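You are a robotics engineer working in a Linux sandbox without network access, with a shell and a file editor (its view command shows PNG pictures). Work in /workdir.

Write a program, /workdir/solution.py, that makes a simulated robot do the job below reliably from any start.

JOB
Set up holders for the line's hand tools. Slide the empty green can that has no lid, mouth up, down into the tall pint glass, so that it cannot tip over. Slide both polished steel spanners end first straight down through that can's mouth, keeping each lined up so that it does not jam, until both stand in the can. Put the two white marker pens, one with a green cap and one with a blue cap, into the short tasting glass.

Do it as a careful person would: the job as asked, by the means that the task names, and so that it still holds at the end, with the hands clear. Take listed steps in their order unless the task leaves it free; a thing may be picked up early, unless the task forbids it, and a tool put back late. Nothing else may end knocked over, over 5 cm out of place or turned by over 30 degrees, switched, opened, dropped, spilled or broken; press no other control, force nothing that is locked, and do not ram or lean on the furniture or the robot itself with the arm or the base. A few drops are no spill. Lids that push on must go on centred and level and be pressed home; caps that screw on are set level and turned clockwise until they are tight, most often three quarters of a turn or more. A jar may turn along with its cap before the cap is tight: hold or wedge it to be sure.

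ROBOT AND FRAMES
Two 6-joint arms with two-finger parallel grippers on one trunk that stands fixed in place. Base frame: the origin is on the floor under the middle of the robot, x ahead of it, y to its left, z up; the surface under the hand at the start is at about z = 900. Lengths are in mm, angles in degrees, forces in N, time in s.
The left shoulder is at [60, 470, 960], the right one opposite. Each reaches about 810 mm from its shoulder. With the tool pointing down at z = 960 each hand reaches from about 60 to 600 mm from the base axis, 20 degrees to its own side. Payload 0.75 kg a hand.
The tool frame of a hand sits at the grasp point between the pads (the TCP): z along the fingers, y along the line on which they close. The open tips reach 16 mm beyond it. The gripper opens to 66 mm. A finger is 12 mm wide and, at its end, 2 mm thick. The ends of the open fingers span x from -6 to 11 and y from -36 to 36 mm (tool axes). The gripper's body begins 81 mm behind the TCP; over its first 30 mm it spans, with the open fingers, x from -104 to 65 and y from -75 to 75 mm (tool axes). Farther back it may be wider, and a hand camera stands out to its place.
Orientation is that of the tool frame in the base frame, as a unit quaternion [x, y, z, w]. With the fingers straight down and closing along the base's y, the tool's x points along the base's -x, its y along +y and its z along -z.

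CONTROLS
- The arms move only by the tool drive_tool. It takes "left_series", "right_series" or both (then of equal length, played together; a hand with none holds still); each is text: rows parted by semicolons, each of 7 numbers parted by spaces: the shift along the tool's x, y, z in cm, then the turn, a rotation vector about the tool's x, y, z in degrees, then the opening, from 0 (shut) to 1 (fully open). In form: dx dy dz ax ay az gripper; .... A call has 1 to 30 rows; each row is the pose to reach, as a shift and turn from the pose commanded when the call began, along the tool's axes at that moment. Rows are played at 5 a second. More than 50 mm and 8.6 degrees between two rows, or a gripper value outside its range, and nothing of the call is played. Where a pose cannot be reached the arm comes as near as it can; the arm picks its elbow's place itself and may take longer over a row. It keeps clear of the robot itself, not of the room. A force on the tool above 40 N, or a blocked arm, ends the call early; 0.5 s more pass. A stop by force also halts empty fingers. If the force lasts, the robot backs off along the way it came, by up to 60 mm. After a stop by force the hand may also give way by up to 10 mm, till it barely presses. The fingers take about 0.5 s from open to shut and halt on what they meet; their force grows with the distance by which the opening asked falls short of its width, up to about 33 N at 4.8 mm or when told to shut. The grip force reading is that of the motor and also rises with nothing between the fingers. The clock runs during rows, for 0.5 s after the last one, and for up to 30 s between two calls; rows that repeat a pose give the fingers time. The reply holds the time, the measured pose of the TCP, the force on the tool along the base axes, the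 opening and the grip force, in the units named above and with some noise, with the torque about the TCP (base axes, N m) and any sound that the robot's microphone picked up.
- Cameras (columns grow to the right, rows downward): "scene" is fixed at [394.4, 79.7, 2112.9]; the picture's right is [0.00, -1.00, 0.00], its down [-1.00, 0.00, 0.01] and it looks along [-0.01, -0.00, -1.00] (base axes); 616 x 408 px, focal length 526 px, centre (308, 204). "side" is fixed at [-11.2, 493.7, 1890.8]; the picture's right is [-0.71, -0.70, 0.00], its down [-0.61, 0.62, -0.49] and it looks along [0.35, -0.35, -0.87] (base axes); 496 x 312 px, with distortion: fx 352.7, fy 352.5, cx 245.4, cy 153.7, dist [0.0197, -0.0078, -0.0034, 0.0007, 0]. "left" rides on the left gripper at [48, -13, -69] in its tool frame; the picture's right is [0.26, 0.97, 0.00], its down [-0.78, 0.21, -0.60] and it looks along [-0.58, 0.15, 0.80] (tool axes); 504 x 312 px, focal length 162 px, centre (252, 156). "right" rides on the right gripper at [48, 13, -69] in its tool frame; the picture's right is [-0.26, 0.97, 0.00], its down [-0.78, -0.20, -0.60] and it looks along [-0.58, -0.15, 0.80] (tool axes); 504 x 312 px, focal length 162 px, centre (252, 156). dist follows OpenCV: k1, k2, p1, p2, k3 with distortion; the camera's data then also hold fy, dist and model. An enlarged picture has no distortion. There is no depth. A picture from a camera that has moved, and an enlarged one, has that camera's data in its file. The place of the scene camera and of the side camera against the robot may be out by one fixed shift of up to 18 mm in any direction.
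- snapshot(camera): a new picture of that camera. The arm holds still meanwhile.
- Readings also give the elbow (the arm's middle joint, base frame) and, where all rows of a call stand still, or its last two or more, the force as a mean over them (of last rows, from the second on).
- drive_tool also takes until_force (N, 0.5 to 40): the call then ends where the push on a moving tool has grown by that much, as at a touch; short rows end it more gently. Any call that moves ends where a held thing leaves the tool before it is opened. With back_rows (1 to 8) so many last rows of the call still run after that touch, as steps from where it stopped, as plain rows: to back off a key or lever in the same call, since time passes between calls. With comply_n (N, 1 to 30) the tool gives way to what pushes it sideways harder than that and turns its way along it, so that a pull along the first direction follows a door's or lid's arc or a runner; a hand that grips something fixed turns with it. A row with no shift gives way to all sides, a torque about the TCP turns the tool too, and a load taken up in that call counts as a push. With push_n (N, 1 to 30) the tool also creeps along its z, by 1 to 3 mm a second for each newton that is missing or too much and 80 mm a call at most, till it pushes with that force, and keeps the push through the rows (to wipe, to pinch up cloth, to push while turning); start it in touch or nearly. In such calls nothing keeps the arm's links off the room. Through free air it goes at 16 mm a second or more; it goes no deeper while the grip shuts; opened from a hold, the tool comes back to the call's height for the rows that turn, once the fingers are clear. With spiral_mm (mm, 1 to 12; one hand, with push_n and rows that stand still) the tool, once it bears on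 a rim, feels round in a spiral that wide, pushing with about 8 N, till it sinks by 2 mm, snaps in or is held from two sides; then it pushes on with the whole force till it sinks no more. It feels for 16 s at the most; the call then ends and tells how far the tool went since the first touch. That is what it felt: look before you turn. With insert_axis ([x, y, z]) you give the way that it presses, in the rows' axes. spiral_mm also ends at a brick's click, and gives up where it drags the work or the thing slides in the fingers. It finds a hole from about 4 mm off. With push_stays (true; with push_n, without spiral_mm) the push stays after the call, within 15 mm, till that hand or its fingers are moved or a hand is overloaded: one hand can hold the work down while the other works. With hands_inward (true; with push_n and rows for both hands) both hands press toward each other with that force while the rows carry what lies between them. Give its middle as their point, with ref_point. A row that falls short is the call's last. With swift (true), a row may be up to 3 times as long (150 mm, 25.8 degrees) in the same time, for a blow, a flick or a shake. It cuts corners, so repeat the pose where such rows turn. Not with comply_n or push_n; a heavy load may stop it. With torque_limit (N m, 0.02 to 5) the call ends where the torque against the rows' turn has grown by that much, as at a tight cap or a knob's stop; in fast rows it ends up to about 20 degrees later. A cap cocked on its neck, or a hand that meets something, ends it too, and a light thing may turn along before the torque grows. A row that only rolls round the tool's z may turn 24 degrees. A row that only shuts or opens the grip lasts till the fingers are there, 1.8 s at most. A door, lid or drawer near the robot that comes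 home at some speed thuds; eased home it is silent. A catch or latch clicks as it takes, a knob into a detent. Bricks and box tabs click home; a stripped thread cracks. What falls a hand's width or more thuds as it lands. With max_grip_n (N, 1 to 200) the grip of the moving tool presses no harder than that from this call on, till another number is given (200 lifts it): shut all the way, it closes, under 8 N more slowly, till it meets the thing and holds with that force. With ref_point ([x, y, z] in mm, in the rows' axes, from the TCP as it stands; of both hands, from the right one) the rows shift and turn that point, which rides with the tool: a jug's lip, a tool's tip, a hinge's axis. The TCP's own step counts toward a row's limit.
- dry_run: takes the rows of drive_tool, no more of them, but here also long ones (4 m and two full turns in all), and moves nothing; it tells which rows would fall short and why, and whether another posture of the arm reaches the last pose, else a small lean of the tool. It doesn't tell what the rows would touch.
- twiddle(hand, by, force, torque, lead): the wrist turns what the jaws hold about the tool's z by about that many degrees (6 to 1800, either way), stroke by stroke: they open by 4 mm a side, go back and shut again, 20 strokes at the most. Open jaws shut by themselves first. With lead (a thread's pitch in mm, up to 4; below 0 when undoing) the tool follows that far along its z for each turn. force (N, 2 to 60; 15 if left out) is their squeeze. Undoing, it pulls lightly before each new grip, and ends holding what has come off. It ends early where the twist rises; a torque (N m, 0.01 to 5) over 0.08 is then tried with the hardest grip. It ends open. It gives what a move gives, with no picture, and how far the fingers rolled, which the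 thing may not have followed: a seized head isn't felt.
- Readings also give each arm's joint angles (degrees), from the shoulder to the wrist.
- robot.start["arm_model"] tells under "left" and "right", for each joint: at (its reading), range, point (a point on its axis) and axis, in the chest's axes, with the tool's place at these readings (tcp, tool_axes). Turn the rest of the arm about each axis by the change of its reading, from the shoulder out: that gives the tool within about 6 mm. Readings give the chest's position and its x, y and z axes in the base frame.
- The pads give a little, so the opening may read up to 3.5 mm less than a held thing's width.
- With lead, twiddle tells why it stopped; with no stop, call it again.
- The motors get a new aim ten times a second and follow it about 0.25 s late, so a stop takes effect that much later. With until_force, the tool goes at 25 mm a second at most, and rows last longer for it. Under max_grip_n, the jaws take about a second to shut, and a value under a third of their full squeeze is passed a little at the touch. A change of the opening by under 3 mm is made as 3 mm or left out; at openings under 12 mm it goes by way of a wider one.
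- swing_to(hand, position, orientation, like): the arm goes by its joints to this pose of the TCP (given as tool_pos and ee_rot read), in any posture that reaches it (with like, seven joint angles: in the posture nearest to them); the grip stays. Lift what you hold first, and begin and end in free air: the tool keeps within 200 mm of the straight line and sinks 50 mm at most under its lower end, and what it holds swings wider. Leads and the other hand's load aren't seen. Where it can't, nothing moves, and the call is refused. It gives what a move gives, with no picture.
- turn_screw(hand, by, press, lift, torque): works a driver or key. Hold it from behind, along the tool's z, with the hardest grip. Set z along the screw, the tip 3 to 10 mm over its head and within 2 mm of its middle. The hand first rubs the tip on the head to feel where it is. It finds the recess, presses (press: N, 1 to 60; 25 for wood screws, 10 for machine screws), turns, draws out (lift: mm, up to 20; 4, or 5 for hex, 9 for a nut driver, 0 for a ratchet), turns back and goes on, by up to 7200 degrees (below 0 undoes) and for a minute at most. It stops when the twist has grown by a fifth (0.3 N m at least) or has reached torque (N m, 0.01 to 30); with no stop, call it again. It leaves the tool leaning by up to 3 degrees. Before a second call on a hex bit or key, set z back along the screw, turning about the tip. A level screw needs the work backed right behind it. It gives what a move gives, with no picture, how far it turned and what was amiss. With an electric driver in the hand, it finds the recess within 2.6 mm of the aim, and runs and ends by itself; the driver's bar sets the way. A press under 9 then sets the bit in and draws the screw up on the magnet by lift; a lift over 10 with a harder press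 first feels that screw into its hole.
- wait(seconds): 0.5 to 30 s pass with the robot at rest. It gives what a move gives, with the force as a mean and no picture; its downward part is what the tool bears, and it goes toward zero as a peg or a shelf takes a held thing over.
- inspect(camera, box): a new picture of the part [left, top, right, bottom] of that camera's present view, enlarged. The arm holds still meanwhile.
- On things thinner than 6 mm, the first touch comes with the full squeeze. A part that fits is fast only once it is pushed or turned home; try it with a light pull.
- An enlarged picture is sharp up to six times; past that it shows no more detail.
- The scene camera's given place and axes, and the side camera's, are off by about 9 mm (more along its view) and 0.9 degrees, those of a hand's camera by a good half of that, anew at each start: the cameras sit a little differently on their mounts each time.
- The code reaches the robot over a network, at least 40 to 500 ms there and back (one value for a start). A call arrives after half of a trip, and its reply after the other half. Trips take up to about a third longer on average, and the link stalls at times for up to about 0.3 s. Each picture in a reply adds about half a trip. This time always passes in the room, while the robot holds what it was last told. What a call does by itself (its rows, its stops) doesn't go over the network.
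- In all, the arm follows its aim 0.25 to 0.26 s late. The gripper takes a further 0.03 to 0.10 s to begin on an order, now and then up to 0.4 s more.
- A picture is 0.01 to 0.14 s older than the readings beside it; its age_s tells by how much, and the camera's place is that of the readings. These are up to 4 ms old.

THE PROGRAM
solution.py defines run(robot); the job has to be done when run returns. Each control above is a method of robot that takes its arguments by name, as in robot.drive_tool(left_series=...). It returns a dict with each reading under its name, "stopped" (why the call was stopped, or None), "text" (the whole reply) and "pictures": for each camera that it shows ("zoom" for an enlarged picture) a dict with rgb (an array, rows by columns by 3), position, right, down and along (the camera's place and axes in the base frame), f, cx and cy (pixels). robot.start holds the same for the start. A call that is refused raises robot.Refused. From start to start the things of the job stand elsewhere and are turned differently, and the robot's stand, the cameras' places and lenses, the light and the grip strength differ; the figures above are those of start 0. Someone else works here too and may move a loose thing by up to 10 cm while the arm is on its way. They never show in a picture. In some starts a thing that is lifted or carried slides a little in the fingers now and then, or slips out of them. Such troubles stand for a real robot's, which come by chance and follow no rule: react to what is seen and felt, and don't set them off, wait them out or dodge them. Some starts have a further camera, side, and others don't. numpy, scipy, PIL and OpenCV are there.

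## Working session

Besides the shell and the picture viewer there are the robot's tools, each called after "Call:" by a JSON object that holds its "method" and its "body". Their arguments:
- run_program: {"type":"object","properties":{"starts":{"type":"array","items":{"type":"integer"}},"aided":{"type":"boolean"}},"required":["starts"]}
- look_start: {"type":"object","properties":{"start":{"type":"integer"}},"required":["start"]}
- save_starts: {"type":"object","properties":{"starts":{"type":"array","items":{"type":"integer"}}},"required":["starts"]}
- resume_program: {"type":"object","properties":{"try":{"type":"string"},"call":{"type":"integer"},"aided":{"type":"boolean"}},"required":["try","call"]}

Start 0 reads:
clock: 0.0
left_tool_pos: [300.2, 470.4, 1158.0]
left_ee_rot: [0.001, 1.0, -0.001, -0.003]
left_ft_force: [0.7, 0.0, 0.9]
left_torque: [0.03, -0.07, -0.02]
left_opening: 65.9
left_gripper_force: 0.1
left_joint angles: [-0.1, -19.3, 0.0, 90.8, 0.1, 108.9, -0.2]
left_elbow: [17.1, 469.9, 1263.0]
right_tool_pos: [300.7, -470.1, 1158.0]
right_ee_rot: [0.003, 1.0, 0.002, -0.003]
right_ft_force: [0.4, 0.2, 0.8]
right_torque: [-0.02, 0.07, 0.02]
right_opening: 65.9
right_gripper_force: 0.1
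right_joint angles: [-0.1, -19.2, 0.0, 90.8, 0.2, 108.9, 0.2]
right_elbow: [16.9, -470.0, 1262.9]
chest position: [0.2, 0.1, 959.8]
chest axes: [[1.0, 0.0, 0.0], [0.0, 1.0, 0.0], [0.0, 0.0, 1.0]]
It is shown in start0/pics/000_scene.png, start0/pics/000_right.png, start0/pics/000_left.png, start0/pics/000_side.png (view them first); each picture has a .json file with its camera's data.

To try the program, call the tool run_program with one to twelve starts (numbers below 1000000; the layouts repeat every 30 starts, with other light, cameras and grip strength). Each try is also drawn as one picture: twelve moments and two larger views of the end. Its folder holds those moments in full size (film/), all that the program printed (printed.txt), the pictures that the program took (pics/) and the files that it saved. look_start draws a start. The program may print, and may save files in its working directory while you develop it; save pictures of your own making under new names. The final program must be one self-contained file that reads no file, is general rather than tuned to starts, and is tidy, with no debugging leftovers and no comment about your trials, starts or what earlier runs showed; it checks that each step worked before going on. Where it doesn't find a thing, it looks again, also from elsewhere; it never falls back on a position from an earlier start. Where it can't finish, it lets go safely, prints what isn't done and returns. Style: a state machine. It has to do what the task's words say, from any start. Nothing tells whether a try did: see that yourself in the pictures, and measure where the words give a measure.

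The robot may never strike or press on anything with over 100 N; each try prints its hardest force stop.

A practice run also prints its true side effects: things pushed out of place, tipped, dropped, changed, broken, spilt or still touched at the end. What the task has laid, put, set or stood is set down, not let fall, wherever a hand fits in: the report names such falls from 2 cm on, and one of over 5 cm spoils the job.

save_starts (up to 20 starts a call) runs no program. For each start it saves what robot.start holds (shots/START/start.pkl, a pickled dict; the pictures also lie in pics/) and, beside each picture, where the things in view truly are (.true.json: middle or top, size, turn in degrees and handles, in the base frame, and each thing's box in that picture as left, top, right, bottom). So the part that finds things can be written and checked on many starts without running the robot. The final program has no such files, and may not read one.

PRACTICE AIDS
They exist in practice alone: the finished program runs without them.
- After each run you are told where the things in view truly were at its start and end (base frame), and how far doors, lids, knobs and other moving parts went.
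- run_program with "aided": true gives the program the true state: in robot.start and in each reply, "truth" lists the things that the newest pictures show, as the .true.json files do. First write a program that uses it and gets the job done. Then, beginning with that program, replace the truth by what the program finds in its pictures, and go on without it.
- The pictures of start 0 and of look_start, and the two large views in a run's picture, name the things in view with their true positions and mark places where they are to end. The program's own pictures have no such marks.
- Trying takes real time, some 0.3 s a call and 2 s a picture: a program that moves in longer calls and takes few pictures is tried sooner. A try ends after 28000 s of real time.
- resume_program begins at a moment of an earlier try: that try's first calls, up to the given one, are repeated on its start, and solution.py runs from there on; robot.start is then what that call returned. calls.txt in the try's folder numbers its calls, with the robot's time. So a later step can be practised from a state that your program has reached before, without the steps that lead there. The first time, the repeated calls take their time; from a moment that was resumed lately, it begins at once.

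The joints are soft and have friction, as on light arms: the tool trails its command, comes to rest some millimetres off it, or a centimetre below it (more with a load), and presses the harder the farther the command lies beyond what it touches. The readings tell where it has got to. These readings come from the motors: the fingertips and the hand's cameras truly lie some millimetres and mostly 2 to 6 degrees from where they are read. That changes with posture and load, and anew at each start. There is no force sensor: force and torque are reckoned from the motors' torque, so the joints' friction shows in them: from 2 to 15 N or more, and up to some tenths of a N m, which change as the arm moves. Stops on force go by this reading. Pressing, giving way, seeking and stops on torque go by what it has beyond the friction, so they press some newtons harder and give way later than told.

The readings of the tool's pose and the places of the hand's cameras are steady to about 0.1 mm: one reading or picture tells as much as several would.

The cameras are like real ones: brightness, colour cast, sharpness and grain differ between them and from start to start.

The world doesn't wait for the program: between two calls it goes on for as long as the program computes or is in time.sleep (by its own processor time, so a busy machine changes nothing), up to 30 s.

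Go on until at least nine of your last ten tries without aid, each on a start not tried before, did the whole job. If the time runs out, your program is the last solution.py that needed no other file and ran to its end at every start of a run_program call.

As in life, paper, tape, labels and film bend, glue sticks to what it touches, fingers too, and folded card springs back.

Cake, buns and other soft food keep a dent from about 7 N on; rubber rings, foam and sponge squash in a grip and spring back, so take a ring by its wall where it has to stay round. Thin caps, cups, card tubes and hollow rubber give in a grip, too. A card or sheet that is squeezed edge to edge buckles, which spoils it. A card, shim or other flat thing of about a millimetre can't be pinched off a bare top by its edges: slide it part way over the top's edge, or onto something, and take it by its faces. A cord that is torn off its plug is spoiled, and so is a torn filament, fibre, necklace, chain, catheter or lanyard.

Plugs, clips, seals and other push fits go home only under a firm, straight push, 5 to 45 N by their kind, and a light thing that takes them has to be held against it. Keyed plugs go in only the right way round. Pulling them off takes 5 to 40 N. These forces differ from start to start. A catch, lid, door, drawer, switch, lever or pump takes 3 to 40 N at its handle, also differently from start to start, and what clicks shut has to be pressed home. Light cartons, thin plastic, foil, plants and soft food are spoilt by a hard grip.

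```bash
cd /workdir && ls -laR . | head -50 && for f in start0/pics/*.json; do echo $f; cat $f; echo; done; nproc; free -g; python3 -c "import numpy, scipy, cv2, PIL, sys; print(sys.version, numpy.__version__, scipy.__version__, cv2.__version__, PIL.__version__)"
```

```text
.:
total 16
drwxr-xr-x  4 agent agent 4096 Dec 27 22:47 .
drwxr-xr-x 22 root  root  4096 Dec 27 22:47 ..
drwxr-xr-x  2 agent agent 4096 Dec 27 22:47 pics
drwxr-xr-x  3 agent agent 4096 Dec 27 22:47 start0

./pics:
total 8
drwxr-xr-x 2 agent agent 4096 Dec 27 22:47 .
drwxr-xr-x 4 agent agent 4096 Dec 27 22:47 ..

./start0:
total 12
drwxr-xr-x 3 agent agent 4096 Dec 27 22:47 .
drwxr-xr-x 4 agent agent 4096 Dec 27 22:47 ..
drwxr-xr-x 2 agent agent 4096 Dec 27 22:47 pics

./start0/pics:
total 1152
drwxr-xr-x 2 agent agent   4096 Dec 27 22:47 .
drwxr-xr-x 3 agent agent   4096 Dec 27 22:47 ..
-rw-r--r-- 1 agent agent    196 Jan  1  1970 000_left.json
-rw-r--r-- 1 agent agent 204626 Jan  1  1970 000_left.png
-rw-r--r-- 1 agent agent    197 Jan  1  1970 000_right.json
-rw-r--r-- 1 agent agent 254654 Jan  1  1970 000_right.png
-rw-r--r-- 1 agent agent    182 Jan  1  1970 000_scene.json
-rw-r--r-- 1 agent agent 427347 Jan  1  1970 000_scene.png
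-rw-r--r-- 1 agent agent    274 Jan  1  1970 000_side.json
-rw-r--r-- 1 agent agent 261175 Jan  1  1970 000_side.png
start0/pics/000_left.json
{"position": [253.0, 457.2, 1228.1], "right": [-0.2544, 0.9671, 0.0007], "down": [0.7805, 0.2049, 0.5907], "along": [0.5711, 0.1508, -0.8069], "f": 162.0, "cx": 252.0, "cy": 156.0, "age_s": 0.127}
start0/pics/000_right.json
{"position": [253.3, -457.8, 1227.0], "right": [0.2616, 0.9651, 0.0007], "down": [0.7787, -0.2115, 0.5907], "along": [0.5703, -0.154, -0.8069], "f": 162.0, "cx": 252.0, "cy": 156.0, "age_s": 0.116}
start0/pics/000_scene.json
{"position": [394.4, 79.7, 2112.9], "right": [0.0, -1.0, 0.0019], "down": [-1.0, 0.0, 0.0094], "along": [-0.0094, -0.0019, -1.0], "f": 526.3, "cx": 308.0, "cy": 204.0, "age_s": 0.12}
start0/pics/000_side.json
{"position": [-11.2, 493.7, 1890.8], "right": [-0.7094, -0.7048, 0.0], "down": [-0.613, 0.6171, -0.4935], "along": [0.3478, -0.3501, -0.8698], "f": 352.7, "cx": 245.4, "cy": 153.7, "fy": 352.5, "dist": [0.0197, -0.0078, -0.0034, 0.0007, 0], "model": "radial", "age_s": 0.12}
2
               total        used        free      shared  buff/cache   available
Mem:               3           0           3           0           0           3
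Swap:              0           0           0
3.13.15 (main, Aug  5 2026, 12:25:43) [GCC 15.3.0] 2.3.5 1.16.1 4.12.0 12.3.0
```

View /workdir/start0/pics/000_scene.png

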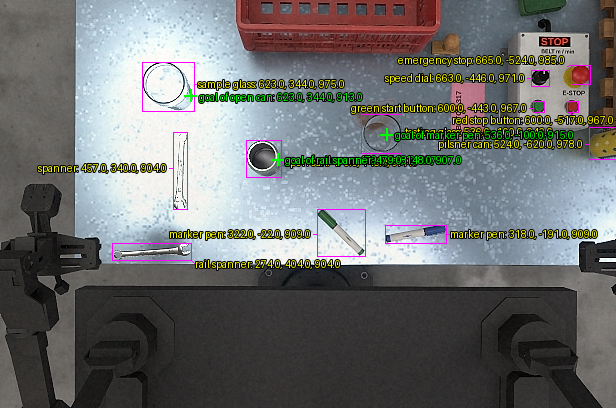

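View /workdir/start0/pics/000_right.png

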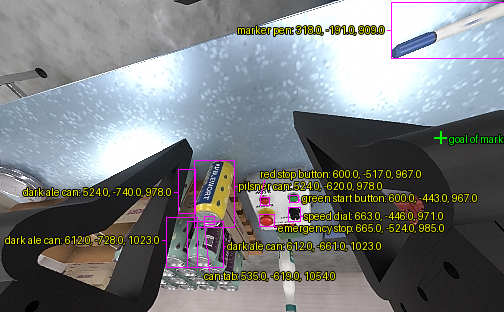

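View /workdir/start0/pics/000_left.png

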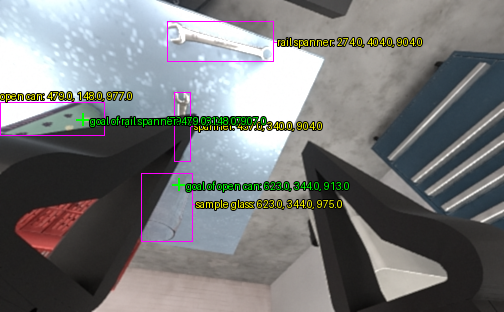

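View /workdir/start0/pics/000_side.png

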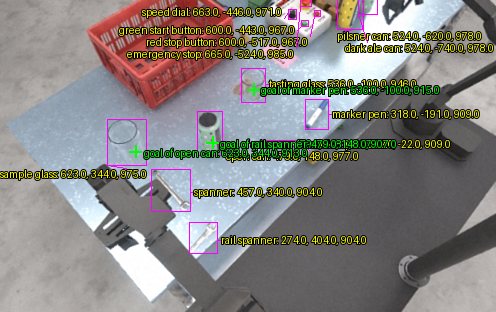

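Call:
{"method": "save_starts", "body": {"starts": [0,1,2,3,4,5,6,7,8,9,10,11,12,13,14,15,16,17,18,19]}}

```text
shots/0: start.pkl, pics/000_scene.true.json, pics/000_right.true.json, pics/000_left.true.json, pics/000_side.true.json
shots/1: start.pkl, pics/000_scene.true.json, pics/000_right.true.json, pics/000_left.true.json, pics/000_side.true.json
shots/2: start.pkl, pics/000_scene.true.json, pics/000_right.true.json, pics/000_left.true.json, pics/000_side.true.json
shots/3: start.pkl, pics/000_scene.true.json, pics/000_right.true.json, pics/000_left.true.json, pics/000_side.true.json
shots/4: start.pkl, pics/000_scene.true.json, pics/000_right.true.json, pics/000_left.true.json, pics/000_side.true.json
shots/5: start.pkl, pics/000_scene.true.json, pics/000_right.true.json, pics/000_left.true.json, pics/000_side.true.json
shots/6: start.pkl, pics/000_scene.true.json, pics/000_right.true.json, pics/000_left.true.json, pics/000_side.true.json
shots/7: start.pkl, pics/000_scene.true.json, pics/000_right.true.json, pics/000_left.true.json, pics/000_side.true.json
shots/8: start.pkl, pics/000_scene.true.json, pics/000_right.true.json, pics/000_left.true.json, pics/000_side.true.json
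shots/9: start.pkl, pics/000_scene.true.json, pics/000_right.true.json, pics/000_left.true.json, pics/000_side.true.json
shots/10: start.pkl, pics/000_scene.true.json, pics/000_right.true.json, pics/000_left.true.json, pics/000_side.true.json
shots/11: start.pkl, pics/000_scene.true.json, pics/000_right.true.json, pics/000_left.true.json, pics/000_side.true.json
shots/12: start.pkl, pics/000_scene.true.json, pics/000_right.true.json, pics/000_left.true.json, pics/000_side.true.json
shots/13: start.pkl, pics/000_scene.true.json, pics/000_right.true.json, pics/000_left.true.json, pics/000_side.true.json
shots/14: start.pkl, pics/000_scene.true.json, pics/000_right.true.json, pics/000_left.true.json, pics/000_side.true.json
shots/15: start.pkl, pics/000_scene.true.json, pics/000_right.true.json, pics/000_left.true.json, pics/000_side.true.json
shots/16: start.pkl, pics/000_scene.true.json, pics/000_right.true.json, pics/000_left.true.json, pics/000_side.true.json
shots/17: start.pkl, pics/000_scene.true.json, pics/000_right.true.json, pics/000_left.true.json, pics/000_side.true.json
shots/18: start.pkl, pics/000_scene.true.json, pics/000_right.true.json, pics/000_left.true.json, pics/000_side.true.json
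shots/19: start.pkl, pics/000_scene.true.json, pics/000_right.true.json, pics/000_left.true.json, pics/000_side.true.json
```

```bash
cd /workdir && ls shots/0 shots/0/pics; cat shots/0/pics/000_scene.true.json; echo; python3 -c "
import pickle
d=pickle.load(open('shots/0/start.pkl','rb'))
for k,v in d.items():
    if k=='pictures':
        for c,p in v.items(): print(c,{a:(b.shape if a=='rgb' else b) for a,b in p.items()})
    else: print(k,':',v)
"
```

```text
shots/0:
pics
start.pkl

shots/0/pics:
000_left.json
000_left.png
000_left.true.json
000_right.json
000_right.png
000_right.true.json
000_scene.json
000_scene.png
000_scene.true.json
000_side.json
000_side.png
000_side.true.json
{"time_s": 0.0, "things": [{"name": "open can", "centre": [479.0, 148.0, 977.0], "size": [66.0, 66.0, 154.0], "yaw": 120.0, "tilt": 0, "foot_top_z": [900.0, 1054.0], "box": [246, 140, 281, 177]}, {"name": "sample glass", "centre": [623.0, 344.0, 975.0], "size": [87.0, 84.0, 150.0], "yaw": -19.0, "tilt": 0, "foot_top_z": [900.0, 1050.0], "box": [142, 62, 194, 111]}, {"name": "spanner", "centre": [457.0, 340.0, 904.0], "size": [174.0, 30.0, 9.0], "yaw": 178.0, "tilt": 1, "foot_top_z": [898.0, 909.0], "handles": [[456.0, 341.0, 904.0]], "box": [173, 132, 187, 209]}, {"name": "rail spanner", "centre": [274.0, 404.0, 904.0], "size": [174.0, 30.0, 9.0], "yaw": -85.0, "tilt": 1, "foot_top_z": [898.0, 909.0], "handles": [[273.0, 403.0, 904.0]], "box": [112, 243, 191, 260]}, {"name": "marker pen", "centre": [322.0, -22.0, 909.0], "size": [135.0, 20.0, 18.0], "yaw": 46.0, "tilt": 0, "foot_top_z": [900.0, 918.0], "box": [317, 209, 365, 256]}, {"name": "tasting glass", "centre": [536.0, -100.0, 946.0], "size": [80.0, 78.0, 92.0], "yaw": -37.0, "tilt": 0, "foot_top_z": [900.0, 992.0], "box": [361, 114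, 401, 153]}, {"name": "marker pen", "centre": [318.0, -191.0, 909.0], "size": [135.0, 20.0, 18.0], "yaw": -79.0, "tilt": 0, "foot_top_z": [900.0, 918.0], "box": [385, 225, 446, 243]}, {"name": "can tab", "centre": [535.0, -619.0, 1054.0], "handles": [[542.0, -618.0, 1054.0]], "moves": "turns", "axis": [0.09, -1.0, 0.0], "pivot": [524.0, -620.0, 1053.0], "now": -0.0, "shut_open": [0.0, 85.0]}, {"name": "pilsner can", "centre": [524.0, -620.0, 978.0], "size": [66.0, 66.0, 157.0], "yaw": -85.0, "tilt": 0, "foot_top_z": [900.0, 1057.0], "box": [589, 127, 616, 159]}, {"name": "green start button", "centre": [600.0, -443.0, 967.0], "handles": [[600.0, -443.0, 972.0]], "moves": "slides", "axis": [0.0, 0.0, -1.0], "now": -0.0, "shut_open": [0.0, 5.0], "box": [533, 101, 544, 112]}, {"name": "red stop button", "centre": [600.0, -517.0, 967.0], "handles": [[600.0, -517.0, 972.0]], "moves": "slides", "axis": [0.0, 0.0, -1.0], "now": -0.0, "shut_open": [0.0, 5.0], "box": [567, 101, 578, 112]}, {"name": "dark ale can", "centre": [612.0, -661.0, 1023.0], "size": [66.0, 66.0, 157.0], "yaw": 28.0, "tilt": 0, "foot_top_z": [945.0, 1102.0]}, {"name": "dark ale can", "centre": [524.0, -740.0, 978.0], "size": [66.0, 66.0, 157.0], "yaw": -50.0, "tilt": 0, "foot_top_z": [900.0, 1057.0]}, {"name": "emergency stop", "centre": [665.0, -524.0, 985.0], "handles": [[665.0, -524.0, 988.0]], "moves": "slides", "axis": [0.0, 0.0, -1.0], "now": 0.0, "shut_open": [0.0, 7.0], "box": [571, 65, 590, 84]}, {"name": "speed dial", "centre": [663.0, -446.0, 971.0], "handles": [[663.0, -446.0, 975.0]], "moves": "turns", "axis": [0.0, 0.0, -1.0], "pivot": [663.0, -446.0, 961.0], "now": 0.0, "shut_open": [-60.0, 60.0], "box": [531, 70, 549, 86]}, {"name": "dark ale can", "centre": [612.0, -728.0, 1023.0], "size":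 [66.0, 66.0, 157.0], "yaw": -3.0, "tilt": 0, "foot_top_z": [945.0, 1102.0]}]}
stopped : None
text : clock: 0.0
left_tool_pos: [300.2, 470.4, 1158.0]
left_ee_rot: [0.001, 1.0, -0.001, -0.003]
left_ft_force: [0.7, 0.0, 0.9]
left_torque: [0.03, -0.07, -0.02]
left_opening: 65.9
left_gripper_force: 0.1
left_joint angles: [-0.1, -19.3, 0.0, 90.8, 0.1, 108.9, -0.2]
left_elbow: [17.1, 469.9, 1263.0]
right_tool_pos: [300.7, -470.1, 1158.0]
right_ee_rot: [0.003, 1.0, 0.002, -0.003]
right_ft_force: [0.4, 0.2, 0.8]
right_torque: [-0.02, 0.07, 0.02]
right_opening: 65.9
right_gripper_force: 0.1
right_joint angles: [-0.1, -19.2, 0.0, 90.8, 0.2, 108.9, 0.2]
right_elbow: [16.9, -470.0, 1262.9]
chest position: [0.2, 0.1, 959.8]
chest axes: [[1.0, 0.0, 0.0], [0.0, 1.0, 0.0], [0.0, 0.0, 1.0]]
clock : 0.0
left_tool_pos : [300.2, 470.4, 1158.0]
left_ee_rot : [0.001, 1.0, -0.001, -0.003]
left_ft_force : [0.7, 0.0, 0.9]
left_torque : [0.03, -0.07, -0.02]
left_opening : 65.9
left_gripper_force : 0.1
left_joint angles : [-0.1, -19.3, 0.0, 90.8, 0.1, 108.9, -0.2]
left_elbow : [17.1, 469.9, 1263.0]
right_tool_pos : [300.7, -470.1, 1158.0]
right_ee_rot : [0.003, 1.0, 0.002, -0.003]
right_ft_force : [0.4, 0.2, 0.8]
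right_torque : [-0.02, 0.07, 0.02]
right_opening : 65.9
right_gripper_force : 0.1
right_joint angles : [-0.1, -19.2, 0.0, 90.8, 0.2, 108.9, 0.2]
right_elbow : [16.9, -470.0, 1262.9]
chest position : [0.2, 0.1, 959.8]
chest axes : [[1.0, 0.0, 0.0], [0.0, 1.0, 0.0], [0.0, 0.0, 1.0]]
scene {'position': array([ 394.4,   79.7, 2112.9]), 'right': array([ 0.    , -1.    ,  0.0019]), 'down': array([-1.    ,  0.    ,  0.0094]), 'along': array([-0.0094, -0.0019, -1.    ]), 'f': 526.3, 'cx': 308.0, 'cy': 204.0, 'age_s': 0.12, 'rgb': (408, 616, 3)}
right {'position': array([ 253.3, -457.8, 1227. ]), 'right': array([2.616e-01, 9.651e-01, 7.000e-04]), 'down': array([ 0.7787, -0.2115,  0.5907]), 'along': array([ 0.5703, -0.154 , -0.8069]), 'f': 162.0, 'cx': 252.0, 'cy': 156.0, 'age_s': 0.116, 'rgb': (312, 504, 3)}
left {'position': array([ 253. ,  457.2, 1228.1]), 'right': array([-2.544e-01,  9.671e-01,  7.000e-04]), 'down': array([0.7805, 0.2049, 0.5907]), 'along': array([ 0.5711,  0.1508, -0.8069]), 'f': 162.0, 'cx': 252.0, 'cy': 156.0, 'age_s': 0.127, 'rgb': (312, 504, 3)}
side {'position': array([ -11.2,  493.7, 1890.8]), 'right': array([-0.7094, -0.7048,  0.    ]), 'down': array([-0.613 ,  0.6171, -0.4935]), 'along': array([ 0.3478, -0.3501, -0.8698]), 'f': 352.7, 'cx': 245.4, 'cy': 153.7, 'fy': 352.5, 'dist': array([ 0.0197, -0.0078, -0.0034,  0.0007,  0.    ]), 'model': 'radial', 'age_s': 0.12, 'rgb': (312, 496, 3)}
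arm_model : {'left': {'at': [-0.1, -19.29, 0.0, 90.84, 0.05, 108.91, -0.19], 'range': [[-175.0, 175.0], [-104.0, 70.0], [0.0, 0.0], [2.0, 178.0], [-175.0, 175.0], [-105.0, 126.0], [-175.0, 175.0]], 'point': [[60.0, 470.0, -48.0], [60.0, 470.0, 0.0], [60.0, 470.0, 0.0], [17.1, 469.9, 302.8], [206.8, 470.3, 366.1], [301.7, 470.4, 397.8], [300.8, 470.3, 293.1]], 'axis': [[0.0, 0.0, -1.0], [-0.0017, 1.0, 0.0], [0.0, 0.0, 0.0], [-0.0017, 1.0, 0.0], [-0.9486, -0.0016, -0.3166], [-0.0014, 1.0, -0.0009], [0.0079, 0.0009, 1.0]], 'slides': [False, False, False, False, False, False, False], 'tcp': [300.2, 470.2, 198.1], 'tool_axes': [[-1.0, 0.0011, 0.0071], [0.0011, 1.0, -0.0009], [-0.0071, -0.0009, -1.0]]}, 'right': {'at': [-0.14, -19.22, 0.0, 90.78, 0.17, 108.88, 0.16], 'range': [[-175.0, 175.0], [-104.0, 70.0], [0.0, 0.0], [2.0, 178.0], [-175.0, 175.0], [-105.0, 126.0], [-175.0, 175.0]], 'point': [[60.0, -470.0, -48.1], [60.0, -470.0, 0.0], [60.0, -470.0, 0.0], [17.5, -469.9, 302.9], [207.2, -470.4, 366.2], [302.1, -470.6, 397.8], [301.3, -470.3, 293.1]], 'axis': [[0.0, 0.0, 1.0], [0.0025, 1.0, 0.0], [0.0, 0.0, 0.0], [0.0025, 1.0, 0.0], [0.9486, -0.0024, 0.3164], [0.0016, 1.0, 0.0028], [-0.0076, 0.0028, -1.0]], 'slides': [False, False, False, False, False, False, False], 'tcp': [300.6, -470.0, 198.1], 'tool_axes': [[-1.0, 0.0052, 0.0068], [0.0052, 1.0, 0.0027], [-0.0068, 0.0028, -1.0]]}}
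```

Call:
{"method": "save_starts", "body": {"starts": [20,21,22,23,24,25,26,27,28,29]}}

```text
shots/20: start.pkl, pics/000_scene.true.json, pics/000_right.true.json, pics/000_left.true.json, pics/000_side.true.json
shots/21: start.pkl, pics/000_scene.true.json, pics/000_right.true.json, pics/000_left.true.json, pics/000_side.true.json
shots/22: start.pkl, pics/000_scene.true.json, pics/000_right.true.json, pics/000_left.true.json, pics/000_side.true.json
shots/23: start.pkl, pics/000_scene.true.json, pics/000_right.true.json, pics/000_left.true.json, pics/000_side.true.json
shots/24: start.pkl, pics/000_scene.true.json, pics/000_right.true.json, pics/000_left.true.json, pics/000_side.true.json
shots/25: start.pkl, pics/000_scene.true.json, pics/000_right.true.json, pics/000_left.true.json, pics/000_side.true.json
shots/26: start.pkl, pics/000_scene.true.json, pics/000_right.true.json, pics/000_left.true.json, pics/000_side.true.json
shots/27: start.pkl, pics/000_scene.true.json, pics/000_right.true.json, pics/000_left.true.json, pics/000_side.true.json
shots/28: start.pkl, pics/000_scene.true.json, pics/000_right.true.json, pics/000_left.true.json, pics/000_side.true.json
shots/29: start.pkl, pics/000_scene.true.json, pics/000_right.true.json, pics/000_left.true.json, pics/000_side.true.json
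```

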